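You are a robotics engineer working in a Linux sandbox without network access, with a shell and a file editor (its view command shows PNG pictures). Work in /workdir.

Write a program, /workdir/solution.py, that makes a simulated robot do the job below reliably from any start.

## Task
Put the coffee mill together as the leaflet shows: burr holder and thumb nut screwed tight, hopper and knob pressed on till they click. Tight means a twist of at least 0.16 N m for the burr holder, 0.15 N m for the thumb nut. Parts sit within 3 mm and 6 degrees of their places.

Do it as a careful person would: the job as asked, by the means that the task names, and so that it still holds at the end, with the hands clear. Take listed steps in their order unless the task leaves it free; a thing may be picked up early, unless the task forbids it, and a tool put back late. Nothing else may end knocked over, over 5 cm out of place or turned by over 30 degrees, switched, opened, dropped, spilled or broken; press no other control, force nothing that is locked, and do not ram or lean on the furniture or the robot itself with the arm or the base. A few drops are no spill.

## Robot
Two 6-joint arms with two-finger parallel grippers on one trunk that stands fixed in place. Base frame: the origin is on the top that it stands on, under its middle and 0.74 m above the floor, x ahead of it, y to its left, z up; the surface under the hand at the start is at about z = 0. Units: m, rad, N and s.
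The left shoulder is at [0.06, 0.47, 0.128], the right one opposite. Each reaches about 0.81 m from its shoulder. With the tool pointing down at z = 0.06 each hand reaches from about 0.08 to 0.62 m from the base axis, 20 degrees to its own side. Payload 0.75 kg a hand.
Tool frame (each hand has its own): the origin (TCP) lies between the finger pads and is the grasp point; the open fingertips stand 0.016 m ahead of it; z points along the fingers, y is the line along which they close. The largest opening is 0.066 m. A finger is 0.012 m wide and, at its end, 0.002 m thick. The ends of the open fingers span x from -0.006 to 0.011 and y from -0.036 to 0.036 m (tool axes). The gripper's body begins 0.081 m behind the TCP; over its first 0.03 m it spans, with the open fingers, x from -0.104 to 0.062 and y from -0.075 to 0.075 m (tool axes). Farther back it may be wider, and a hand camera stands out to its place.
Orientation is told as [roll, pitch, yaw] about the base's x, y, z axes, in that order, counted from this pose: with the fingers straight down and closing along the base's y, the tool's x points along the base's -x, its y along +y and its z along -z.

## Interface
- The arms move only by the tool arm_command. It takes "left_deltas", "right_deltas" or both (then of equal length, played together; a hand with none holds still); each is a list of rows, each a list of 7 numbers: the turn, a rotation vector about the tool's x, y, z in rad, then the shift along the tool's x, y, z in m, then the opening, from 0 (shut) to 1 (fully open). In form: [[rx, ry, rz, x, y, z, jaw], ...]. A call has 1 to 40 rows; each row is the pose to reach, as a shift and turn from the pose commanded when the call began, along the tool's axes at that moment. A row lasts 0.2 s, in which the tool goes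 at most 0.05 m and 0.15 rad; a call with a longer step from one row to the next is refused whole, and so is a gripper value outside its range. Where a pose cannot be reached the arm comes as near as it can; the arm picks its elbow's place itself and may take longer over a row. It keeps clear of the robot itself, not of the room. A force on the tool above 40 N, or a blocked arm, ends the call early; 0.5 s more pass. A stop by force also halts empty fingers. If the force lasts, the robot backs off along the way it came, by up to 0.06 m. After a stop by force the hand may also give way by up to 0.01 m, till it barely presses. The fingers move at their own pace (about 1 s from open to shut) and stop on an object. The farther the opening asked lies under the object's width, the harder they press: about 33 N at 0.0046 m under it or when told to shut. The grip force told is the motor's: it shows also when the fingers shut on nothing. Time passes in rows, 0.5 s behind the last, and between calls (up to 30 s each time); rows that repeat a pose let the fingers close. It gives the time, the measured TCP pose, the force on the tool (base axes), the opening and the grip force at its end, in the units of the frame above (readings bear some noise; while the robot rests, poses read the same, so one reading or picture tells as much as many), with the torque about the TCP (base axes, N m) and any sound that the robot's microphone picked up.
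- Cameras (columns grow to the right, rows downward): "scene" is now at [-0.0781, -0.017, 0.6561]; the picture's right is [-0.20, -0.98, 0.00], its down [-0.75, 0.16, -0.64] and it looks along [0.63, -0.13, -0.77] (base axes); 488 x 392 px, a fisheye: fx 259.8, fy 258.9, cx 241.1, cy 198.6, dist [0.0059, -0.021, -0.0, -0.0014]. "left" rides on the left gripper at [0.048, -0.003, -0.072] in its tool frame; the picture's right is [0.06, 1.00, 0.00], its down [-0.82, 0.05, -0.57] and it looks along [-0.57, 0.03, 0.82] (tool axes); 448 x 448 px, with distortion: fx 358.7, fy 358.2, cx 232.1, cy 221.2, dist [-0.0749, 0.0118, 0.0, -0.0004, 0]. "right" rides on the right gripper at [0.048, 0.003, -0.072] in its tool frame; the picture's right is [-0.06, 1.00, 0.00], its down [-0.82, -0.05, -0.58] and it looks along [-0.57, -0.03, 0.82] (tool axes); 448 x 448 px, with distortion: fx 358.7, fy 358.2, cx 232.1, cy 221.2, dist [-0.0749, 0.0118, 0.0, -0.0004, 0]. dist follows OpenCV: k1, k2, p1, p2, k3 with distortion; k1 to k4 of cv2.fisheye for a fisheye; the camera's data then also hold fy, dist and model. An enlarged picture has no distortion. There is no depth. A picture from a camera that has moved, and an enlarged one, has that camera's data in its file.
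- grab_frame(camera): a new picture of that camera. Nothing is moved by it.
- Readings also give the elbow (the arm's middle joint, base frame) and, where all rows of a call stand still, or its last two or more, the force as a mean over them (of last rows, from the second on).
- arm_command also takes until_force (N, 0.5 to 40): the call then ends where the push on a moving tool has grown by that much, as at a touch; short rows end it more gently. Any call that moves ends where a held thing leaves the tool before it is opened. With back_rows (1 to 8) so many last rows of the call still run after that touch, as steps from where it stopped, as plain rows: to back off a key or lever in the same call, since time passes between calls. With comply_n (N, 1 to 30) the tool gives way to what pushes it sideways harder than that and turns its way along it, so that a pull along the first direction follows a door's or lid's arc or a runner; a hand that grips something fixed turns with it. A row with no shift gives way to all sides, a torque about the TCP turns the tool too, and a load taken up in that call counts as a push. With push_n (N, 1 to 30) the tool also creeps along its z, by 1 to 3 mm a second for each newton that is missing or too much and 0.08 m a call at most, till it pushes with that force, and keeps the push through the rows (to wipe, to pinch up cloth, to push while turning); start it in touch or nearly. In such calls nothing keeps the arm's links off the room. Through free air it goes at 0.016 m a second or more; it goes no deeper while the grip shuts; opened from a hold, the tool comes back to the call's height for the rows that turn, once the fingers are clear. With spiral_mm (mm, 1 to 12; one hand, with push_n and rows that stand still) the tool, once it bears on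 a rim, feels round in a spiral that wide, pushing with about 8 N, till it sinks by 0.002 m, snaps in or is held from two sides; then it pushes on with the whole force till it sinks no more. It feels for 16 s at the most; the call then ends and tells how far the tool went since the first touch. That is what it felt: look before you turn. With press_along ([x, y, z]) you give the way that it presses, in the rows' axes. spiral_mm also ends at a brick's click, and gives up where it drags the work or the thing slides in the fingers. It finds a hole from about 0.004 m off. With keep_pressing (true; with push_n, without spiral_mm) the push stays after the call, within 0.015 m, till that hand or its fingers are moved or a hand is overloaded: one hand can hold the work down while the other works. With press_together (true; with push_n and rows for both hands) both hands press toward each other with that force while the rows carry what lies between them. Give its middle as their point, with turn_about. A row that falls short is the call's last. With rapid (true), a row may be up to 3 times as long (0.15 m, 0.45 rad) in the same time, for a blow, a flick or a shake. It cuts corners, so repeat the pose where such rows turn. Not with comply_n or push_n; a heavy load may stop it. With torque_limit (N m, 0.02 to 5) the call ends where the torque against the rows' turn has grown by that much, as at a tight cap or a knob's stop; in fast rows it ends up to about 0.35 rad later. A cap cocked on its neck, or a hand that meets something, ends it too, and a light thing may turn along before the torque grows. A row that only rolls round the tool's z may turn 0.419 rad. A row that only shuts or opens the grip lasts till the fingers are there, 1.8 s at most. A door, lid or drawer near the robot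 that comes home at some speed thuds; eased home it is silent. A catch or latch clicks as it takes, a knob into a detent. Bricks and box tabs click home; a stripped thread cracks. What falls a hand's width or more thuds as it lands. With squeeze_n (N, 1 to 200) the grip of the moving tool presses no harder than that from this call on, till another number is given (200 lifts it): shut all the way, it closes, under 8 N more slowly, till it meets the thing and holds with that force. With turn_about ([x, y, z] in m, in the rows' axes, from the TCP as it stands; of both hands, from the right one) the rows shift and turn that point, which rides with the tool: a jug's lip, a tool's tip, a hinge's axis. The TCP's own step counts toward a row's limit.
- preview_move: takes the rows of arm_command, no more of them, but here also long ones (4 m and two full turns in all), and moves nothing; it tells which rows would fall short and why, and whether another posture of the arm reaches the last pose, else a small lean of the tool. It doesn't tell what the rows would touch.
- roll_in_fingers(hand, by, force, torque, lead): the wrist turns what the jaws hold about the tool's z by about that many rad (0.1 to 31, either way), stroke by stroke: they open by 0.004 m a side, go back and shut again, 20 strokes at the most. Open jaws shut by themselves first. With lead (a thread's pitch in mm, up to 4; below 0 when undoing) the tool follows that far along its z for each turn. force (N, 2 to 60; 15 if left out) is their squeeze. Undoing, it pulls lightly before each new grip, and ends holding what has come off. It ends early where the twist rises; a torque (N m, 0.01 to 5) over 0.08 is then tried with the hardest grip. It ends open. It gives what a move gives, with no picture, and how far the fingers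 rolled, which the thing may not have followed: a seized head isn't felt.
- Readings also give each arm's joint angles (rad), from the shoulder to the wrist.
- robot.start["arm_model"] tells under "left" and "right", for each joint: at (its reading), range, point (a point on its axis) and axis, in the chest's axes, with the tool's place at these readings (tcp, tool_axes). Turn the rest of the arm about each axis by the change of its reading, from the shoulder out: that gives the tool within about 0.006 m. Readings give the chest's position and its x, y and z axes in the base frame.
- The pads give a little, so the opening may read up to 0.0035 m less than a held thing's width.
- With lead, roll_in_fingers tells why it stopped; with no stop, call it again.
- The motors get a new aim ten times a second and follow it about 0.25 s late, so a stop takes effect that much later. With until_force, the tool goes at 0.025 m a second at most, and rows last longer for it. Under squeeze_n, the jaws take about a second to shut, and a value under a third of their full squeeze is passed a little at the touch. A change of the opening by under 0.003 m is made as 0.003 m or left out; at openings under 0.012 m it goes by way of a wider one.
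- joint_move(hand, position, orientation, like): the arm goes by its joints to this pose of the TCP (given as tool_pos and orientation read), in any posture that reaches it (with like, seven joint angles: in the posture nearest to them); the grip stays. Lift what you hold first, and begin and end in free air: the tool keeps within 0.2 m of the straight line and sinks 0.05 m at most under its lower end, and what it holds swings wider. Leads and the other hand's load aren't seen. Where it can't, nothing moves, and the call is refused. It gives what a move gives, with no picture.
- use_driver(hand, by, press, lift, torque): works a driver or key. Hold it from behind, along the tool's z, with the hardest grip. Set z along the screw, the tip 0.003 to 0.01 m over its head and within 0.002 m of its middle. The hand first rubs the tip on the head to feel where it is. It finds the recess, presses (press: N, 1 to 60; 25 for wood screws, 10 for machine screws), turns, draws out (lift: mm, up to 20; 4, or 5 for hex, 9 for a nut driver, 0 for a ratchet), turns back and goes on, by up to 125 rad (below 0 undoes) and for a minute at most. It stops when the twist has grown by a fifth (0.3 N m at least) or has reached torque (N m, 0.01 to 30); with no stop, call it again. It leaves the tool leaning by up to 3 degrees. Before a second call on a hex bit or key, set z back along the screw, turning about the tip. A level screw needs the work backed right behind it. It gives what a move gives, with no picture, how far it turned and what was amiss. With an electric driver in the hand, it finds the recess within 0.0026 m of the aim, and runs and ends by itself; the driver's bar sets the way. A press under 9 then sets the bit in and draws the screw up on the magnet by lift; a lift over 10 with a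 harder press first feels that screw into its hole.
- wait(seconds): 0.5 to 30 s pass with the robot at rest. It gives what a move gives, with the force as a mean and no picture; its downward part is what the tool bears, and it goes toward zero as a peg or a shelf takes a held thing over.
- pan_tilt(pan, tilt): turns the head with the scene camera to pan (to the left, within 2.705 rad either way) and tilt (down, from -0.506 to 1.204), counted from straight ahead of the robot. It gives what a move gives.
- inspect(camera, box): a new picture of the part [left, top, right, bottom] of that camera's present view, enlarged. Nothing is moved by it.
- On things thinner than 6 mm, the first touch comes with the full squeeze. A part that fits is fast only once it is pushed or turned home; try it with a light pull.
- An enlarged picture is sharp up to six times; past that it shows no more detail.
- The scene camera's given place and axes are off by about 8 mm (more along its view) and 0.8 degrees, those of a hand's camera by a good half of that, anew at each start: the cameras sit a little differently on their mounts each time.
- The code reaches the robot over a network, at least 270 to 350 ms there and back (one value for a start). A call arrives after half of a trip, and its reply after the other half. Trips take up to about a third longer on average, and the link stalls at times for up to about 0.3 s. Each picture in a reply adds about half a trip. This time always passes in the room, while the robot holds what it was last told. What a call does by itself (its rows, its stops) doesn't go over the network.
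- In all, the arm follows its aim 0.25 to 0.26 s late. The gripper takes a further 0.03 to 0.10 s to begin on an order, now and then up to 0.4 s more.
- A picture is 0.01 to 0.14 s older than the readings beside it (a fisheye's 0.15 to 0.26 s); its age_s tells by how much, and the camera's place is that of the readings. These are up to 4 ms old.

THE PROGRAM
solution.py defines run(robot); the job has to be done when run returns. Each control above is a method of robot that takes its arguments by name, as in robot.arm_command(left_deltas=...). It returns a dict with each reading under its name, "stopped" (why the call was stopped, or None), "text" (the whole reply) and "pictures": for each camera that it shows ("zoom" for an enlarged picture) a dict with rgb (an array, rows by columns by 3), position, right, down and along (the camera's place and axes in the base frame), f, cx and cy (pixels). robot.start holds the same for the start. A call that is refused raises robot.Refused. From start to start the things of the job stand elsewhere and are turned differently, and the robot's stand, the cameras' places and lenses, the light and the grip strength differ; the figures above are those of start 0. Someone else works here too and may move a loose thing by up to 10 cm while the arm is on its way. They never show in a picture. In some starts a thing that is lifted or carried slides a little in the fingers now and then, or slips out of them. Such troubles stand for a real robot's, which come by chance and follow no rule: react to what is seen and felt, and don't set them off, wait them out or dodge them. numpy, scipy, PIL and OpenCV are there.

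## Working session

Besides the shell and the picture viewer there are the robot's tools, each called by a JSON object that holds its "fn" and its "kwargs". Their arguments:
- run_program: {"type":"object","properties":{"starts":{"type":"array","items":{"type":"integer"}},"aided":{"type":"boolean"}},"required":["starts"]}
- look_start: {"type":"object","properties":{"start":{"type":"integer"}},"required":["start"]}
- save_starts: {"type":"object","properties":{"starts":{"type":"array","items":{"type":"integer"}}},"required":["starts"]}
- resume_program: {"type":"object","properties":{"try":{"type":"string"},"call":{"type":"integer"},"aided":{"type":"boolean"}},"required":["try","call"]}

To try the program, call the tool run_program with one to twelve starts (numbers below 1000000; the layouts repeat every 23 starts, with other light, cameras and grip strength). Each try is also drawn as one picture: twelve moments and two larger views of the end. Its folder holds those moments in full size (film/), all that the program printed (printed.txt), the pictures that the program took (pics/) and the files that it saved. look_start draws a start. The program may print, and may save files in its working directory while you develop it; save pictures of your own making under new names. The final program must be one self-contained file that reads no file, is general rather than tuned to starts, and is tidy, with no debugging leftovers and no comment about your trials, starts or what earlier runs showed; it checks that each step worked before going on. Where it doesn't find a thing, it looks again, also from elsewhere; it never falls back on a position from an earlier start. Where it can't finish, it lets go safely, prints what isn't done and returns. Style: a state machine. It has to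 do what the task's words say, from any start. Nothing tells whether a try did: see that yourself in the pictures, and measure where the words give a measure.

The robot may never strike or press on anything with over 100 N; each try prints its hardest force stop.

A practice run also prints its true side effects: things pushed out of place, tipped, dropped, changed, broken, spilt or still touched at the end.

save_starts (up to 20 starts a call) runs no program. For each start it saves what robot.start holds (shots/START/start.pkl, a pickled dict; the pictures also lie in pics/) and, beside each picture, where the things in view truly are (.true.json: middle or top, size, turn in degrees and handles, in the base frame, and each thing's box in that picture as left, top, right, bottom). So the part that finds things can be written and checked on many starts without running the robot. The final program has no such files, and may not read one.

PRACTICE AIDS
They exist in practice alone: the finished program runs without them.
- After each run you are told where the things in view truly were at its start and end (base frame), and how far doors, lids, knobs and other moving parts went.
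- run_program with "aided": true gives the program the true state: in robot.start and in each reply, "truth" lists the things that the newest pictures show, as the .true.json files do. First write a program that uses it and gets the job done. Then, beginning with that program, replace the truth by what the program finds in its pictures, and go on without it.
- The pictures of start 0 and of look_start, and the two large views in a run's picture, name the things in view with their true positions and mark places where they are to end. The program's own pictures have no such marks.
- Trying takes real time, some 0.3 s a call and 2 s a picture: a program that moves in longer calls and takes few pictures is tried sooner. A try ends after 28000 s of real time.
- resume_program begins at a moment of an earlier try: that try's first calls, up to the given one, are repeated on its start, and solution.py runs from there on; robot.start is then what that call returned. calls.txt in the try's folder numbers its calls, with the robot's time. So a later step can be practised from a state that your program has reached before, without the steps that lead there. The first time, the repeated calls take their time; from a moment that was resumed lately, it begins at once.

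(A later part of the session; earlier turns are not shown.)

```bash
cd /workdir; wc -l src/*; ls runs | tail -30
```

```text
  108 src/10_geometry.py
  141 src/20_shapes.py
  343 src/30_belief.py
  267 src/40_arm.py
  330 src/50_bench.py
  132 src/60_finder.py
  427 src/70_job.py
 1748 total
028_start13
028_start2
028_start6
028_start8
028_start9
029_start23
029_start24
029_start25
029_start26
029_start27
029_start28
029_start29
029_start30
029_start32
029_start33
029_start34
029_start45
030_start26
030_start27
030_start29
030_start31
030_start34
030_start35
030_start36
030_start37
030_start38
030_start39
030_start40
030_start45
031_start36
```

```bash
cd /workdir; cat src/10_geometry* src/20_shapes*
```

```text
from dataclasses import dataclass
from enum import Enum
from functools import cached_property
from itertools import combinations, product

import cv2
import numpy as np
from scipy.spatial import ConvexHull, cKDTree
from scipy.spatial.transform import Rotation

MM = 1e-3
DEG = np.pi / 180
UP = np.array([0.0, 0.0, 1.0])
FINGERS_DOWN = np.diag([-1.0, 1.0, -1.0])


class Trouble(Exception):
    """A step did not work out."""


# ---------------------------------------------------------------- geometry

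def unit(v):
    v = np.asarray(v, float)
    return v / np.maximum(np.linalg.norm(v, axis=-1, keepdims=True), 1e-12)


def turn(vector):
    return Rotation.from_rotvec(np.asarray(vector, float)).as_matrix()


def turn_vector(R):
    return Rotation.from_matrix(R).as_rotvec()


def about_z(angle):
    return turn([0, 0, angle])


def wrap(angle, period=2 * np.pi):
    return (angle + period / 2) % period - period / 2


def bearing(v):
    return np.arctan2(v[1], v[0])


def level(angle):
    return np.array([np.cos(angle), np.sin(angle), 0.0])


def between(p, q, step):
    return np.linspace(p, q, int(np.linalg.norm(q - p) / step) + 2)


def turn_between(a, b):
    axis = np.cross(a, b)
    return turn(unit(axis) * np.arctan2(np.linalg.norm(axis), np.dot(a, b)))


class Pose:
    def __init__(self, R=np.eye(3), p=(0, 0, 0)):
        self.R, self.p = np.array(R, float), np.array(p, float)

    def __matmul__(self, other):
        return Pose(self.R @ other.R, self.world(other.p))

    def inverse(self):
        return Pose(self.R.T, -self.p @ self.R)

    def world(self, points):
        return np.asarray(points) @ self.R.T + self.p

    def local(self, points):
        return (np.asarray(points) - self.p) @ self.R

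    def shifted(self, by):
        return Pose(self.R, self.p + by)

    def towards(self, other, share):
        return Pose(turn(share * turn_vector(other.R @ self.R.T)) @ self.R, self.p + share * (other.p - self.p))

    def upright(self):
        return Pose(turn_between(self.axis, UP) @ self.R, self.p)

    @property
    def axis(self):
        return self.R[:, 2]

    @property
    def yaw(self):
        return bearing(self.R[:, 0])

    @property
    def lean(self):
        return np.arccos(np.clip(self.R[2, 2], -1, 1))


def hand_pose(point, yaw, pitch=0.0):
    """Fingers down, or raised by pitch towards yaw; the camera is on the side opposite to yaw."""
    return Pose(about_z(yaw) @ turn([0, -pitch, 0]) @ FINGERS_DOWN, point)


def level_pose(point, yaw, roll):
    """Fingers level and pointing towards yaw; without roll they close sideways and the camera is below."""
    return hand_pose(point, yaw, np.pi / 2) @ Pose(about_z(roll))


# ------------------------------------------------- shapes (given in mm)

def circle(r, z, step):
    """Points on a level circle, and its tangents there."""
    a = np.linspace(0, 2 * np.pi, max(10, int(2 * np.pi * r / step)), endpoint=False)
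    return np.c_[r * np.cos(a), r * np.sin(a), z + 0 * a], np.c_[-np.sin(a), np.cos(a), 0 * a]


class Shape:
    """A thing's edges, the solids that hide edges and a cloud of points on it, with z up from its foot."""

    def __init__(self):
        self.rings, self.cones, self.lines, self.faces, self.hulls = [], [], [], [], []
        self.cloud = np.zeros((0, 3))

    def lathe(self, profile, edges=(), x=0.0):
        """A turned body: its profile as (radius, height), and which corners show as edges."""
        profile, at = np.array(profile, float) * MM, np.array([x * MM, 0, 0])
        self.rings += [(at, *profile[i]) for i in edges]
        for a, b in zip(profile[:-1], profile[1:]):
            self.faces.append((at, *a, *b))
            if b[1] - a[1] > 2 * MM:
                self.cones.append((at, *a, *b))
            for r, z in between(a, b, 7 * MM):
                self.cloud = np.vstack([self.cloud, at + circle(r, z, 7 * MM)[0]])
        return self

    def path(self, points):
        points = np.array(points, float) * MM
        self.lines += list(zip(points[:-1], points[1:]))
        return self

    def fourfold(self, points):
        """A path and its mirror images in x and y."""
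        for signs in ((1, 1, 1), (1, -1, 1), (-1, 1, 1), (-1, -1, 1)):
            self.path(np.multiply(points, signs))
        return self

    def hull(self, points):
        points = np.array(points, float) * MM
        self.hulls.append(np.unique(ConvexHull(points).equations.round(7), axis=0))
        self.cloud = np.vstack([self.cloud] + [between(p, q, 10 * MM) for p, q in combinations(points, 2)])
        return self

    def box(self, xs, ys, zs, edges=True):
        self.hull([(x, y, z) for x in xs for y in ys for z in zs])
        if edges:
            corners = [(xs[0], ys[0]), (xs[1], ys[0]), (xs[1], ys[1]), (xs[0], ys[1])]
            for z in zs:
                self.path([(*c, z) for c in corners + corners[:1]])
            for c in corners:
                self.path([(*c, z) for z in zs])
        return self

    def outline(self, eye, step):
        """Points along the edges as seen from eye, and their tangents."""
        points, tangents, lines = [np.zeros((0, 3))], [np.zeros((0, 3))], list(self.lines)
        for at, r, z in self.rings:
            ring, along = circle(r, z, step)
            points.append(at + ring)
            tangents.append(along)
        for at, r0, z0, r1, z1 in self.cones:
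            d = eye - at
            c = (r0 + (r1 - r0) * (d[2] - z0) / (z1 - z0)) / max(np.hypot(d[0], d[1]), 1e-9)
            if abs(c) < 0.95:
                for a in bearing(d) + np.array([-1, 1]) * np.arccos(c):
                    lines.append((at + r0 * level(a) + z0 * UP, at + r1 * level(a) + z1 * UP))
        for p, q in lines:
            n = max(1, int(np.linalg.norm(q - p) / step))
            points.append(p + np.outer((np.arange(n) + 0.5) / n, q - p))
            tangents.append(np.tile(unit(q - p), (n, 1)))
        return np.vstack(points), np.vstack(tangents)

    def hides(self, points, eye):
        """Which of the points this shape hides from eye."""
        far = np.linalg.norm(eye - points, axis=1)
        rays = (eye - points) / far[:, None]
        hidden, near, skin = np.zeros(len(points), bool), 0.5 * MM, 0.03 * MM
        with np.errstate(all='ignore'):
            for at, r0, z0, r1, z1 in self.faces:
                (x, y, z), (dx, dy, dz) = (points - at).T, rays.T
                if abs(z1 - z0) < 1e-6:
                    t = (z0 - z) / dz
                    r = np.hypot(x + t * dx, y + t * dy)
                    hidden |= (t > near) & (t < far) & (r > min(r0, r1)) & (r < max(r0, r1))
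                    continue
                slope = (r1 - r0) / (z1 - z0)
                r, dr = r0 + slope * (z - z0) - np.sign(z1 - z0) * skin, slope * dz
                a, b, c = dx * dx + dy * dy - dr * dr, x * dx + y * dy - r * dr, x * x + y * y - r * r
                root = np.sqrt(b * b - a * c)
                for t in ((-b - root) / a, (-b + root) / a):
                    hidden |= (t > near) & (t < far) & (z + t * dz > min(z0, z1)) & (z + t * dz < max(z0, z1))
            for planes in self.hulls:
                slope = rays @ planes[:, :3].T
                t = -(points @ planes[:, :3].T + planes[:, 3] + skin) / slope
                enter, leave = np.where(slope < 0, t, -np.inf).max(1), np.where(slope >= 0, t, np.inf).min(1)
                hidden |= (leave > enter) & (leave > 0) & (enter < far)
        return hidden


def hand_shape(opening):
    """The gripper in its tool frame; the edges are those that its own camera sees."""
    shape = Shape().box((-25, 25), (-75, 75), (-115, -81), edges=False)
    shape.box((-104, 62), (-25, 25), (-115, -81), edges=False).box((-30, 30), (-30, 30), (-200, -115), edges=False)
    for side in (-1, 1):
        def at(x, y, z):
            return x, side * (opening / MM / 2 + y), z
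        shape.path([at(7.91, -0.07, 16), at(-1.91, -0.07, 16), at(-23.69, 5.99, -44)])
        shape.path([at(7.91, 2.13, 16), at(13.97, 15.01, -14)])
        shape.hull([at(x, y, 16.3) for x in (-2.2, 8.2) for y in (-0.3, 2.4)]
                   + [at(x, y, -60) for x in (-30, 24) for y in (7, 36)])
        shape.hull([at(x, y, z) for x in (-30, 32) for y in (9, 60) for z in (-81, -46)])
    return shape


SHAPES = {
    'jar': Shape().lathe([(0, 0), (30, 0), (30, 7), (29.15, 7), (29.15, 58.5), (24.5, 58.5), (24.5, 71.7),
                          (21.3, 71.7), (21.3, 58.5), (0, 58.5)], edges=(1, 2, 4, 7)),
    'holder': Shape().lathe([(0, 0), (28.7, 0), (28.7, 13), (29.05, 13), (29.05, 17), (24.65, 17), (24.65, 29),
                             (21.2, 29), (21.2, 17), (15.6, 17), (15.6, 14), (10.7, 14), (10.7, 17), (2.9, 17),
                             (2.9, 23.6), (0, 23.6)], edges=(1, 4, 6, 7, 9, 12))
    .fourfold([(24.26, 4.35, 17), (24.26, 4.35, 29), (20.84, 3.9, 29), (20.84, 3.9, 17)])
    .fourfold([(4, 9.9, 17), (4, 14.9, 17)]),
    'spindle': Shape().lathe([(0, 0), (12.55, 0), (12.55, 6), (11.2, 6), (5.85, 18), (5.3, 18), (5.3, 57.9),
                              (0, 57.9)], edges=(1, 2, 4, 6))
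    .box((-3.4, 3.4), (-3.4, 3.4), (57.9, 70)).lathe([(2.9, 70), (2.9, 82), (1.9, 83), (0, 83)], edges=(2,)),
    'ring': Shape().lathe([(12.5, 0), (18.5, 0), (19.5, 2), (19.5, 22), (13.6, 22), (9.05, 16.2), (12.5, 0)],
                          edges=(1, 3, 4, 5))
    .fourfold([(19.2, 3.3, 11.1), (23.75, 3.3, 11.1), (23.75, 3.3, 3), (23.75, 1.75, 0), (23.75, 0, 0)])
    .fourfold([(23.75, 3.3, 11.1), (23.75, 0, 11.1)])
    .box((19, 23.75), (-3.3, 3.3), (3, 11.1), edges=False).box((-23.75, -19), (-3.3, 3.3), (3, 11.1), edges=False),
    'hopper': Shape().lathe([(25.7, 0), (29.15, 0), (29.15, 50), (25.7, 50), (25.7, 0)], edges=(1, 2, 3))
    .lathe([(6.5, 42), (10.3, 42), (10.3, 50), (6.5, 50), (6.5, 42)], edges=(2, 3)),
    'crank': Shape().box((-9.5, 9.5), (-9.5, 9.5), (0, 12)).box((9.5, 70), (-5.25, 5.25), (0, 6))
    .fourfold([(0, 3.7, 12), (3.7, 3.7, 12), (3.7, 0, 12)])
    .lathe([(0, 0), (10.95, 0), (10.95, 6.2), (4.05, 6.2), (4.05, 25), (2.7, 25.9), (0, 26)], edges=(1, 2, 5), x=79.6),
    'nut': Shape().lathe([(0, 0), (11.9, 0), (11.9, 14.2), (7.9, 18), (0, 18)], edges=(1, 2, 3)),
    'knob': Shape().lathe([(0, 0), (9.9, 0), (13.8, 20.5), (13.55, 28), (8.1, 33), (0, 33)], edges=(1, 2, 3, 4)),
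}
```

```bash
cd /workdir; cat src/30_belief*
```

```text
# ------------------------------------------------- what is known of poses

def slack(across=0.0, along=0.0, lean=0.0, spin=0.0):
    """Standard deviations of a pose in mm and degrees, across and along its parent's z."""
    return np.array([across * MM, across * MM, along * MM, lean * DEG, lean * DEG, spin * DEG])


class Frame:
    """A pose in its parent's axes. The belief holds how far it may be off."""

    def __init__(self, belief, parent, local, doubt, shape=None):
        self.belief, self.shape, self.slot = belief, shape, belief.enrol(self)
        self.place(parent, local, doubt)

    def place(self, parent, local, doubt):
        self.parent, self.value = parent, local
        self.belief.cov[self.slot, :] = self.belief.cov[:, self.slot] = 0
        self.loosen(doubt)

    def attach(self, parent, doubt):
        self.place(parent, parent.pose().inverse() @ self.pose() if parent else self.pose(), doubt)

    def loosen(self, doubt):
        self.belief.cov[self.slot, self.slot] += np.diag(np.square(doubt))

    def tie(self, local, doubt):
        """Takes in that the frame is known to lie at this pose; all that was measured with it follows."""
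        information, miss = np.zeros(len(self.belief.cov)), np.zeros(len(self.belief.cov))
        information[self.slot] = 1 / np.square(doubt)
        miss[self.slot] = np.r_[local.p - self.value.p, turn_vector(local.R @ self.value.R.T)]
        self.belief.cov = self.belief.step(np.diag(information), information * miss, 0 * miss)[1]

    def pose(self):
        return self.parent.pose() @ self.value if self.parent else self.value

    def nudge(self, step):
        self.value = Pose(turn(step[3:]) @ self.value.R, self.value.p + step[:3])

    def twists(self):
        axes = self.parent.pose().R if self.parent else np.eye(3)
        return np.block([[axes, np.cross(self.pose().p, axes.T).T], [np.zeros((3, 3)), axes]])

    def motion(self):
        """How the frame moves (shift at the base's origin, turn) with each unknown of the belief."""
        motion = self.parent.motion() if self.parent else np.zeros((6, len(self.belief.cov)))
        motion[:, self.slot] = self.twists()
        return motion


class Belief:
    """A Kalman filter over joint offsets, camera mounts and the poses of the parts."""

    def __init__(self):
        self.frames, self.cov = [], np.zeros((0, 0))

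    def enrol(self, frame):
        self.frames.append(frame)
        self.cov = np.pad(self.cov, (0, 6))
        return slice(len(self.cov) - 6, len(self.cov))

    def snapshot(self):
        return [f.value for f in self.frames], self.cov.copy()

    def restore(self, snapshot):
        for frame, value in zip(self.frames, snapshot[0]):
            frame.value = value
        self.cov = snapshot[1].copy()

    def nudge(self, step):
        for frame in self.frames:
            if step[frame.slot].any():
                frame.nudge(step[frame.slot])

    def step(self, information, pull, moved):
        """One Gauss-Newton step from the offset moved; gives the new offset and its covariance."""
        cov = np.linalg.solve(np.eye(len(self.cov)) + self.cov @ information, self.cov)
        offset = cov @ (pull + information @ moved)
        self.nudge(offset - moved)
        return offset, (cov + cov.T) / 2

    def bodies(self):
        return [f for f in self.frames if f.shape is not None]


# ------------------------------------------------------------- pictures

FINEST_PIXEL = 0.2 * MM
LEAST_AGREEMENT, GOOD_AGREEMENT, PLAIN_AGREEMENT = 0.5, 0.68, 0.86


def double_angle(normals):
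    x, y = normals.T
    return np.c_[x * x - y * y, 2 * x * y].astype(np.float32)


class View:
    """One picture, taken by a camera whose pose is a frame of the belief."""

    def __init__(self, picture, camera, aim=np.eye(3)):
        self.camera, self.belief, self.aim = camera, camera.belief, Pose(aim)
        self.rgb = np.asarray(picture['rgb'])
        self.smooth = cv2.GaussianBlur(self.rgb.astype(np.float32), (0, 0), 0.8)
        self.focal = np.array([picture['f'], picture.get('fy', picture['f'])])
        self.centre = np.array([picture['cx'], picture['cy']])
        self.dist = np.array(picture.get('dist', np.zeros(5)), float)
        self.fisheye = picture.get('model') == 'fisheye'
        self.size = np.array(self.rgb.shape[1::-1])

    def pose(self):
        return self.camera.pose() @ self.aim

    def project(self, points):
        k = self.dist
        if self.fisheye:
            r = np.maximum(np.hypot(points[:, 0], points[:, 1]), 1e-9)
            a = np.arctan2(r, points[:, 2])
            xy = points[:, :2] * (a * np.polyval([*k[3::-1], 1], a * a) / r)[:, None]
        else:
            xy = np.clip(points[:, :2] / np.maximum(points[:, 2:], 1e-4), -1.5, 1.5)
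            (x, y), s = xy.T, (xy * xy).sum(1)
            xy = xy * (1 + k[0] * s + k[1] * s * s)[:, None] + np.c_[
                2 * k[2] * x * y + k[3] * (s + 2 * x * x), k[2] * (s + 2 * y * y) + 2 * k[3] * x * y]
        return xy * self.focal + self.centre

    def pixel(self, points):
        return self.project(self.pose().local(np.atleast_2d(points)))

    def on_level(self, pixels, z):
        """The points at height z that these pixels show."""
        goal = (np.atleast_2d(pixels) - self.centre) / self.focal
        rays = np.c_[goal, np.ones(len(goal))]
        for _ in range(12):
            rays[:, :2] += goal - (self.project(rays) - self.centre) / self.focal
        pose = self.pose()
        rays = rays @ pose.R.T
        return pose.p + rays * ((z - pose.p[2]) / np.minimum(rays[:, 2:], -1e-3))

    def inside(self, pixels, margin=3):
        return np.all((pixels > margin) & (pixels < self.size - 1 - margin), axis=-1)

    def sample(self, pixels, image=None):
        pixels = pixels.astype(np.float32)
        return cv2.remap(self.smooth if image is None else image, pixels[..., 0], pixels[..., 1], cv2.INTER_LINEAR,
                         borderMode=cv2.BORDER_REPLICATE)

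    def hidden(self, points, skip=None):
        eye, hidden = self.pose().p, np.zeros(len(points), bool)
        for body in self.belief.bodies():
            if body is not skip and not hidden.all():
                pose = body.pose()
                hidden[~hidden] = body.shape.hides(pose.local(points[~hidden]), pose.local(eye))
        return hidden

    def normals(self, pose, points, tangents):
        """Where these edge points of a thing at this pose lie in the picture, and the edges' normals there."""
        pixels = self.pixel(pose.world(points))
        along = unit(self.pixel(pose.world(points + 1e-5 * tangents)) - pixels)
        return pixels, np.c_[-along[:, 1], along[:, 0]]

    def edges(self, body, spacing=4.0):
        """The body's visible edge points: in its own frame, as pixels, and their normals in the picture."""
        pose = body.pose()
        eye = pose.local(self.pose().p)
        points, tangents = body.shape.outline(eye, spacing * np.linalg.norm(eye) / self.focal[0])
        keep = self.inside(self.pixel(pose.world(points)))
        if body is not self.camera.parent:
            keep[keep] = ~self.hidden(pose.world(points[keep]))
        return points[keep], *self.normals(pose, points[keep], tangents[keep])

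    def share_shown(self, body):
        """How much of the body is in the picture and not behind another one."""
        points = body.pose().world(body.shape.cloud[::3])
        return np.mean(self.inside(self.pixel(points)) & ~self.hidden(points, body))

    def colour(self, body):
        """The median colour inside the body's outline."""
        pose = body.pose()
        cloud = pose.world(body.shape.cloud)
        corners = self.pixel(cloud)
        pixels = np.array(list(product(*np.linspace(corners.min(0), corners.max(0), 30).T)))
        behind = self.on_level(pixels, cloud[:, 2].min() - 1 * MM)
        within = body.shape.hides(pose.local(behind), pose.local(self.pose().p))
        return np.median(self.sample(pixels[within][None])[0], axis=0)

    def nearest_edges(self, pixels, normals, reach):
        """Along each normal: how far off the nearest clear edge lies, and how clear it is (0 to 1)."""
        s = np.arange(-np.ceil(reach) - 2, np.ceil(reach) + 2.1, 0.5)
        along = np.c_[normals[:, 1], -normals[:, 0]]
        strip = sum(self.sample((pixels + k * along)[:, None] + s[:, None] * normals[:, None]) for k in (-1.3, 0, 1.3))
        slope, s = np.linalg.norm(strip[:, 2:] - strip[:, :-2], axis=2), s[1:-1]
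        contrast = slope / (np.linalg.norm(strip[:, 1:-1], axis=2) + 75)
        contrast[:, [0, -1]] = 0
        contrast[:, 1:-1] *= (slope[:, 1:-1] >= slope[:, :-2]) & (slope[:, 1:-1] > slope[:, 2:])
        merit = np.minimum(contrast, 0.06) * np.exp(-0.5 * (s / (0.7 * reach)) ** 2)
        k, i = np.arange(len(pixels)), np.clip(merit.argmax(1), 1, len(s) - 2)
        a, b, c = slope[k, i - 1], slope[k, i], slope[k, i + 1]
        offset = s[i] + 0.5 * np.clip(0.5 * (a - c) / np.minimum(a - 2 * b + c, -1e-6), -1, 1)
        return offset, np.clip((contrast[k, i] - 0.012) / 0.035, 0, 1)

    def sensitivity(self, body, points, normals):
        """How each point moves along its normal in the picture with each unknown of the belief."""
        pose = self.pose()
        pixels = self.project(pose.local(points))
        d = np.stack([((self.project(pose.local(points + 1e-5 * e)) - pixels) * normals).sum(1) / 1e-5
                      for e in np.eye(3)], 1)
        return pixels, np.c_[d, np.cross(points, d)] @ (body.motion() - self.camera.motion())

    def fit(self, bodies, start=None, reaches=(4, 3, 2, 1.5), noise=1.6):
        """Corrects the belief till the bodies' edges lie on the picture's edges."""
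        belief = self.belief
        moved, cov = np.zeros(len(belief.cov)) if start is None else start, belief.cov
        for reach in reaches:
            matches = []
            for body in bodies:
                points, pixels, normals = self.edges(body)
                if len(points) >= 6:
                    offset, clear = self.nearest_edges(pixels, normals, reach)
                    matches.append((body, points, pixels + offset[:, None] * normals, normals, clear))
            for _ in range(3 if matches else 0):
                information, pull = 0, 0
                for body, points, goals, normals, clear in matches:
                    pixels, J = self.sensitivity(body, body.pose().world(points), normals)
                    miss = ((goals - pixels) * normals).sum(1)
                    weight = clear / (1 + (miss / (0.4 * reach)) ** 2) ** 2 / noise ** 2
                    # A shape is never exact: its outline may be a little too large or shifted as a whole.
                    bias = np.c_[0.005 * ((pixels - pixels.mean(0)) * normals).sum(1), 0.25 * normals]
                    leak = np.linalg.solve(np.eye(3) + bias.T * weight @ bias, bias.T * weight)
                    gain = J.T * weight - J.T * weight @ bias @ leak
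                    information, pull = information + gain @ J, pull + gain @ miss
                moved, cov = belief.step(information, pull, moved)
        belief.cov = cov

    def agreement(self, body):
        """The share of the body's visible edges that the picture shows."""
        _, pixels, normals = self.edges(body)
        if len(pixels) < 10:
            return 0.0
        offset, clear = self.nearest_edges(pixels, normals, 2)
        return float(np.mean(np.minimum(2 * clear, 1) * (np.abs(offset) < 1.1)))

    @cached_property
    def grain(self):
        """For each pixel, the direction of the edge there (as a doubled angle) times its clearness."""
        image = cv2.GaussianBlur(self.smooth, (0, 0), 0.7)
        gx, gy = cv2.Sobel(image, cv2.CV_32F, 1, 0) / 8, cv2.Sobel(image, cv2.CV_32F, 0, 1) / 8
        doubled = np.dstack([(gx * gx - gy * gy).sum(2), 2 * (gx * gy).sum(2)])
        power = np.linalg.norm(doubled, axis=2) + 1e-9
        gain = np.tanh(np.sqrt(power) / (np.linalg.norm(image, axis=2) + 25) / 0.05) / power
        return cv2.GaussianBlur(doubled * gain[..., None], (0, 0), 1.0)

    def match(self, pixels, normals, grain):
        """How well edges with these normals fit the picture, for each row of pixels."""
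        found = self.sample(pixels, grain) * self.inside(pixels)[..., None]
        return np.einsum('rpk,pk->r', found, double_angle(normals)) / len(normals)

    def match_map(self, pixels, normals, radius):
        """How well edges with these normals fit the picture, for each shift up to radius."""
        a, b = (np.pad(self.grain[..., k], radius) for k in (0, 1))
        score = np.zeros((2 * radius + 1,) * 2, np.float32)
        for (u, v), (cos, sin) in zip(np.round(pixels).astype(int), double_angle(normals)):
            window = np.s_[v:v + 2 * radius + 1, u:u + 2 * radius + 1]
            score += cos * a[window] + sin * b[window]
        return score / len(pixels)

    def seek(self, body, tries=4):
        """Searches the picture for the body as far as the belief leaves open; gives the agreement found."""
        belief, start = self.belief, self.belief.snapshot()
        points, _, normals = self.edges(body, 3.0)
        if len(points) < 10:
            return 0.0

        def middle():
            pixels, J = self.sensitivity(body, np.tile(body.pose().world(points.mean(0)), (2, 1)), np.eye(2))
            return pixels[0], J

        # The outline deforms (tried mode by mode) and shifts as a whole (searched by correlation).
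        values, vectors = np.linalg.eigh(belief.cov)
        root, shift = vectors * np.sqrt(np.maximum(values, 0)), middle()[1]
        deformation = self.sensitivity(body, body.pose().world(points), normals)[1] - normals @ shift
        _, sizes, modes = np.linalg.svd(deformation @ root / np.sqrt(len(points)), full_matrices=False)
        counts, modes = np.minimum((1.4 * sizes[:3] + 0.3).astype(int), (12, 3, 1)), modes[:3] @ root.T
        rest = belief.cov - modes.T * (1 - 1 / np.maximum(counts, 1) ** 2) @ modes
        spread = shift @ rest @ shift.T + np.eye(2)
        radius = int(np.clip(3.5 * np.sqrt(np.linalg.eigvalsh(spread)[-1]), 4, 140))
        shifts = np.stack(np.meshgrid(*[np.arange(-radius, radius + 1)] * 2), -1)
        unlikely, candidates = (shifts @ np.linalg.inv(spread) * shifts).sum(-1), []
        for amounts in map(np.array, product(*(np.linspace(-2.4, 2.4, 2 * n + 1) if n else [0.0] for n in counts))):
            if amounts @ amounts < 8:
                belief.nudge(amounts @ modes)
                _, pixels, normals = self.edges(body, 4.0)
                if len(pixels) >= 10:
                    score = self.match_map(pixels, normals, radius) - 0.004 * (unlikely + amounts @ amounts)
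                    best = np.unravel_index(score.argmax(), score.shape)
                    candidates.append((score[best], amounts @ modes, shifts[best]))
                belief.restore(start)
        agreement, found = 0.0, start
        for _, step, offset in sorted(candidates, key=lambda candidate: -candidate[0])[:tries]:
            belief.nudge(step)
            goal = middle()[0] + offset
            for _ in range(2):
                now, shift = middle()
                move = rest @ shift.T @ np.linalg.solve(spread, goal - now)
                belief.nudge(move)
                step = step + move
            self.fit([body], start=step)
            agreement, found = max((agreement, found), (self.agreement(body), belief.snapshot()), key=lambda r: r[0])
            belief.restore(start)
            if agreement > PLAIN_AGREEMENT:
                break
        belief.restore(found)
        return agreement


def picture_pose(picture):
    axes = np.c_[picture['right'], picture['down'], picture['along']]
    return Pose(Rotation.from_matrix(axes).as_matrix(), picture['position'])


class Camera(Frame):
    """A camera on its mount. carrier is what it rides on, as the robot reads it."""

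    def __init__(self, belief, link, name, parent, carrier, picture, doubt):
        self.link, self.name, self.lens, self.carrier = link, name, picture, carrier
        self.nominal = carrier.inverse() @ picture_pose(picture)
        super().__init__(belief, parent, self.nominal, doubt)

    def look(self, points=None, margin=0.0):
        """A new picture; with points, enlarged to show them and a margin (m) around."""
        if points is not None:
            whole = View(self.lens, self)
            pixels, depth = whole.pixel(points), np.linalg.norm(points - self.pose().p, axis=1).min()
            scale = whole.focal[0] / depth
            share = max(*((np.ptp(pixels, axis=0) + 2 * margin * scale) / whole.size), scale * FINEST_PIXEL, 1 / 6)
            if share < 0.8:
                half = share * whole.size / 2
                middle = np.clip((pixels.min(0) + pixels.max(0)) / 2, half, whole.size - half)
                box = [int(v) for v in (*(middle - half), *(middle + half))]
                picture = self.link.call('inspect', camera=self.name, box=box)['pictures']['zoom']
                aim = (self.carrier @ self.nominal).R.T @ picture_pose(picture).R
                return View(picture, self, aim if np.linalg.norm(turn_vector(aim)) > 0.7 * DEG else np.eye(3))
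        return View(self.link.call('grab_frame', camera=self.name)['pictures'][self.name], self)
```

```bash
cd /workdir; cat src/40_arm*
```

```text
# ------------------------------------------------------------------ arms

JOINTS = [0, 1, 3, 4, 5, 6]
FULL_OPENING = 0.066
TIP = 16 * MM
PLAY = slack(1.0, 1.6, 0.4, 0.35)
STRETCHED_ELBOW, STRAIGHT_WRIST, ROLL_RANGE = 0.33, 0.25, 2.88
STIFFNESS, WRIST_FRICTION = np.array([200, 225, 360, 50, 50, 12]), 0.04


def read_pose(reply, side):
    angles = Rotation.from_euler('xyz', reply[side + '_orientation']).as_matrix()
    return Pose(angles @ FINGERS_DOWN, reply[side + '_tool_pos'])


class Arm(Frame):
    """An arm. Its unknowns are the offsets of its joints; tool and camera hang on it as frames."""

    def __init__(self, belief, link, side):
        self.link, self.side, self.sign = link, side, 1 if side == 'left' else -1
        model, start = link.start['arm_model'][side], link.start
        chest = Pose(np.array(start['chest axes']).T, start['chest position'])
        self.zero = np.array(model['at'])[JOINTS]
        self.limits = np.array(model['range'])[JOINTS] + [0.06, -0.06]
        self.limits[2, 0] = STRETCHED_ELBOW
        self.axes = unit(np.array(model['axis'])[JOINTS] @ chest.R.T)
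        self.pivots = chest.world(np.array(model['point'])[JOINTS])
        self.home = chest @ Pose(Rotation.from_matrix(np.array(model['tool_axes']).T).as_matrix(), model['tcp'])
        self.shoulder, self.roll_sign = self.pivots[1], np.sign(self.axes[5] @ self.home.axis)
        super().__init__(belief, None, np.zeros(6), np.array([0.5, 0.6, 0.6, 1.4, 1.2, 3.0]) * DEG)
        self.read = self.aim = read_pose(start, side)
        self.q = np.array(start[side + '_joint angles'])[JOINTS]
        self.trim = np.zeros((2, 6))
        self.jaw, self.width, self.load = 1.0, start[side + '_grip_width'], None
        self.tool = Frame(belief, self, Pose(), PLAY, hand_shape(self.width))
        self.camera = Camera(belief, link, side, self.tool, self.read, start['pictures'][side], slack(4.5, 5, 0.3, 0.3))

    def chain(self, q):
        """The joints' axes, points on them, and the tool's pose at the angles q."""
        moved, axes, pivots = Pose(), [], []
        for axis, pivot, R in zip(self.axes, self.pivots, turn(self.axes * (q - self.zero)[:, None])):
            axes.append(moved.R @ axis)
            pivots.append(moved.world(pivot))
            moved = moved @ Pose(R, pivot - R @ pivot)
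        return np.array(axes), np.array(pivots), moved @ self.home

    def solve(self, goal, q):
        """The angles nearest to q that give the pose, or None."""
        for _ in range(25):
            axes, pivots, pose = self.chain(q)
            miss = np.r_[goal.p - pose.p, 0.2 * turn_vector(goal.R @ pose.R.T)]
            if np.linalg.norm(miss) < 1e-6:
                return q
            J = np.vstack([np.cross(axes, pose.p - pivots).T, 0.2 * axes.T])
            step = np.linalg.solve(J.T @ J + 1e-6 * np.eye(6), J.T @ miss)
            q = q + step / max(1.0, np.abs(step).max() / 0.4)
        return None

    def pose(self):
        return self.chain(self.q + self.value)[2]

    def tool_at(self, q):
        return self.chain(q + self.value)[2] @ self.tool.value

    def nudge(self, step):
        self.value = self.value + step

    def twists(self):
        axes, pivots, _ = self.chain(self.q + self.value)
        return np.vstack([np.cross(pivots, axes).T, axes.T])

    def update(self, reply):
        """Takes in new readings. What was known of the tool's play fades as the arm moves."""
        read, told = read_pose(reply, self.side), np.array(reply[self.side + '_joint angles'])[JOINTS]
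        way = np.linalg.norm(read.p - self.read.p) / 0.15 + np.linalg.norm(turn_vector(read.R @ self.read.R.T)) / 1.5
        q = self.solve(read, told)
        self.read, self.camera.carrier, self.q = read, read, told if q is None else q
        kept = np.exp(-way - 0.03 * min(way / 0.005, 1))
        self.tool.value = Pose().towards(self.tool.value, kept)
        self.belief.cov[self.tool.slot, :] *= kept
        self.belief.cov[:, self.tool.slot] *= kept
        self.tool.loosen(PLAY * np.sqrt(1 - kept ** 2))
        width = reply[self.side + '_grip_width']
        if abs(width - self.width) > 0.2 * MM:
            self.width, self.tool.shape = width, hand_shape(width)

    def angles_for(self, goal, near=None):
        """The joint readings at which the tool truly has this pose, or None where it is out of reach.

        The wrist bends down for a tool that points down, and up for a level one.
        """
        bend = 1 if goal.axis[2] < -0.4 else -1
        if near is None:
            waist = -self.sign * bearing(goal.p - 0.2 * goal.axis - self.shoulder)
            near = np.array([waist, 0.1, 1.4, 0, 1.6, 0] if bend > 0 else [waist, -0.2, 2.6, 0, -0.85, 0])
            pose = self.chain(near)[2]
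            swung = turn_between(pose.axis, goal.axis) @ pose.R
            near[5] = turn_vector(goal.R @ swung.T) @ goal.axis * self.roll_sign
        q = self.solve(goal @ self.tool.value.inverse(), near + self.value)
        if q is None:
            return None
        q = q - self.value
        fits = np.all((q > self.limits[:, 0]) & (q < self.limits[:, 1])) and bend * q[4] > STRAIGHT_WRIST
        return q if fits else None

    def is_level(self):
        return self.q[4] < 0

    def lag(self, q, heading):
        """How far the aim must lie off q against weight and friction, for joints that go this way (-1 to 1)."""
        _, pivots, pose = self.chain(q)
        reach = np.linalg.norm((pose.p - 0.11 * pose.axis - pivots[1])[:2]) - 0.4
        sag = np.array([0, -20 - 60 * reach, -6.5, 0, 0, 0]) * 1e-3
        band = np.array([2.3, 16 + 36 * reach, 6.5, 2.8, 3.5, 3.2]) * 1e-3
        low, high = sag - band + self.trim[0], sag + band + self.trim[1]
        return (high + low) / 2 + heading * np.maximum(high - low, 0) / 2

    def strain(self, q, push):
        """How far the aim must lie off q for the tool to push down with this force."""
        axes, pivots, pose = self.chain(q)
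        return np.cross(axes, pose.p - pivots) @ -UP * (push + min(push, 3.0)) / STIFFNESS

    def command(self, rows, aim, **options):
        """Sends rows that end at aim; gives the reason if not all of them ran."""
        reply = self.link.call('arm_command', **{self.side + '_deltas': [[*row, self.jaw] for row in rows]}, **options)
        short = 'out of reach' in reply['text'] or np.linalg.norm(turn_vector(aim.R @ self.read.R.T)) > 0.25
        self.aim, stop = aim, reply['stopped'] or short and 'it fell short'
        if stop:
            self.swing(self.q)
        if self.load and self.width < self.load.width - 4 * MM:
            lost, self.load = self.load, None
            lost.forget()
            raise Trouble(f'the {lost.name} has left the {self.side} hand')
        return stop

    def rows(self, aims):
        rows, last = [], self.aim
        for aim in aims:
            n = int(max(np.linalg.norm(aim.p - last.p) / 0.048, np.linalg.norm(turn_vector(aim.R @ last.R.T)) / 0.145))
            for k in range(n + 1):
                step = self.aim.inverse() @ last.towards(aim, (k + 1) / (n + 1))
                rows.append([*turn_vector(step.R), *step.p])
            last = aim
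        return rows

    def follow(self, path, push=None):
        """Goes through these joint angles, leading each joint against its friction, and comes to rest there.

        push is the downward force to hold; None says that the way is free, so that the friction can be learnt.
        """
        aims, heading, turned = [], np.zeros(6), self.q.copy()
        DEV['q0'] = self.q.copy(), self.aim  #DEV
        for i, q in enumerate(path):
            ahead = path[min(i + 1, len(path) - 1)] - turned
            heading = np.where(np.abs(ahead) > 0.6e-3, np.sign(ahead), heading)
            turned = np.where(np.abs(ahead) > 0.6e-3, q, turned)
            aims.append(self.chain(q + self.lag(q, heading) + self.strain(q, push or 0))[2])
        aims += [aims[-1]] * 2 + [self.chain(q + self.lag(q, 0) + self.strain(q, push or 0))[2]]
        while aims:
            n = next((k for k in range(1, len(aims)) if np.linalg.norm(turn_vector(aims[k].R @ self.aim.R.T)) > 2.8),
                     len(aims))
            while n > 1 and len(self.rows(aims[:n])) > 40:
                n = min(n - 1, 36)
            stop = self.command(self.rows(aims[:n]), aims[n - 1])
            if stop:
                raise Trouble(f'the {self.side} arm did not get there: {stop}')
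            aims = aims[n:]
        dev_follow(self, path, heading, push)  #DEV
        if push is None:
            self.trim[(heading > 0).astype(int), range(6)] += 0.7 * np.abs(heading) * np.clip(q - self.q, -6e-3, 6e-3)
            self.trim = np.clip(self.trim, -8e-3, 8e-3)

    def line(self, start, q, goal, step):
        """Joint angles along a straight way from the pose start (at q) to goal."""
        end = self.angles_for(goal)
        if end is None:
            raise Trouble(f'the {self.side} hand cannot reach {np.round(goal.p, 3)}')
        roll = (end[5] - q[5]) * self.roll_sign
        unrolled = goal @ Pose(about_z(-roll))
        angle = np.linalg.norm(turn_vector(unrolled.R @ start.R.T)) + abs(roll)
        n = int(max(np.linalg.norm(goal.p - start.p) / step, angle / 0.12)) + 1
        path = []
        for k in range(1, n + 1):
            guess = q + (end - q) / (n + 1 - k)
            found = self.angles_for(start.towards(unrolled, k / n) @ Pose(about_z(k / n * roll)), guess)
            q = guess if found is None else found
            path.append(q)
        return path

    def path(self, goals, step):
        """Joint angles along straight lines through these true poses, easing in at the end."""
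        path, start, q = [], self.tool.pose(), self.q
        for goal in goals:
            path += self.line(start, q, goal, step)
            start, q = goal, path[-1]
        if len(path) > 3:
            path[-1:] = [path[-2] + (path[-1] - path[-2]) * share for share in (0.65, 0.92, 1.0)]
        return path

    def go(self, goal, step=0.015, push=None):
        self.follow(self.path([goal], step), push)

    def settle(self, goal, within=0.7 * MM):
        """Corrects the tool's pose till it is as near to goal as asked."""
        for _ in range(3):
            miss = goal.inverse() @ self.tool.pose()
            if np.linalg.norm(miss.p * [1, 1, 0.6]) < within and np.linalg.norm(turn_vector(miss.R)) < 0.7 * DEG:
                break
            self.go(goal)

    def press(self, force):
        """Stays where it is and pushes down with this force."""
        self.follow([self.q] * 2, force)

    def roll(self, angle, rate=0.4, limit=None):
        """Turns the wrist alone, clockwise as seen from behind; tells whether it has met the torque limit."""
        rows, options = int(abs(angle) / rate) + 1, {'torque_limit': limit} if limit else {}
        for steps in np.array_split(np.full(rows, angle / rows), int(max(abs(angle) / 3.0, rows / 38)) + 1):
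            turns = np.cumsum([*steps, 0])
            stop = self.command([[0, 0, a, 0, 0, 0] for a in turns], self.aim @ Pose(about_z(turns[-1])), **options)
            if stop and 'torque' not in stop:
                raise Trouble(f'the {self.side} wrist did not turn: {stop}')
            if stop or limit and np.sign(angle) * self.twist() > limit + WRIST_FRICTION:
                return True
        return False

    @property
    def rolled(self):
        """How far the wrist stands turned clockwise from its middle."""
        return self.roll_sign * self.q[5]

    def swing(self, q):
        """Goes by the joints to these angles. This also ties the aim to a known pose."""
        aim = self.chain(q + self.lag(q, 0))[2]
        self.link.call('joint_move', hand=self.side, position=list(aim.p), like=list(np.insert(q, 2, 0.0)),
                       orientation=list(Rotation.from_matrix(aim.R @ FINGERS_DOWN).as_euler('xyz')))
        self.aim = aim

    def open(self, opening):
        """Opens the fingers this wide; 0 shuts them with all their force."""
        self.jaw = float(np.clip(opening / FULL_OPENING, 0, 1))
        self.command([[0] * 6] * 2, self.aim)

    def twist(self):
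        """The torque with which the held thing resists a clockwise turn."""
        return self.link.reply[self.side + '_wrist_torque'][2]


class Link:
    """Passes calls to the robot, hands the readings to the arms and keeps what was heard."""

    def __init__(self, robot):
        self.robot, self.start, self.reply, self.arms, self.heard = robot, robot.start, robot.start, [], ''

    def call(self, name, **arguments):
        try:
            reply = getattr(self.robot, name)(**arguments)
        except self.robot.Refused as refusal:
            raise Trouble(f'{name} was refused: {refusal}') from None
        self.heard += f" {reply['heard']}" if reply.get('heard') else ''
        if 'left_tool_pos' in reply:
            self.reply = reply
            for arm in self.arms:
                arm.update(reply)
        return reply
```

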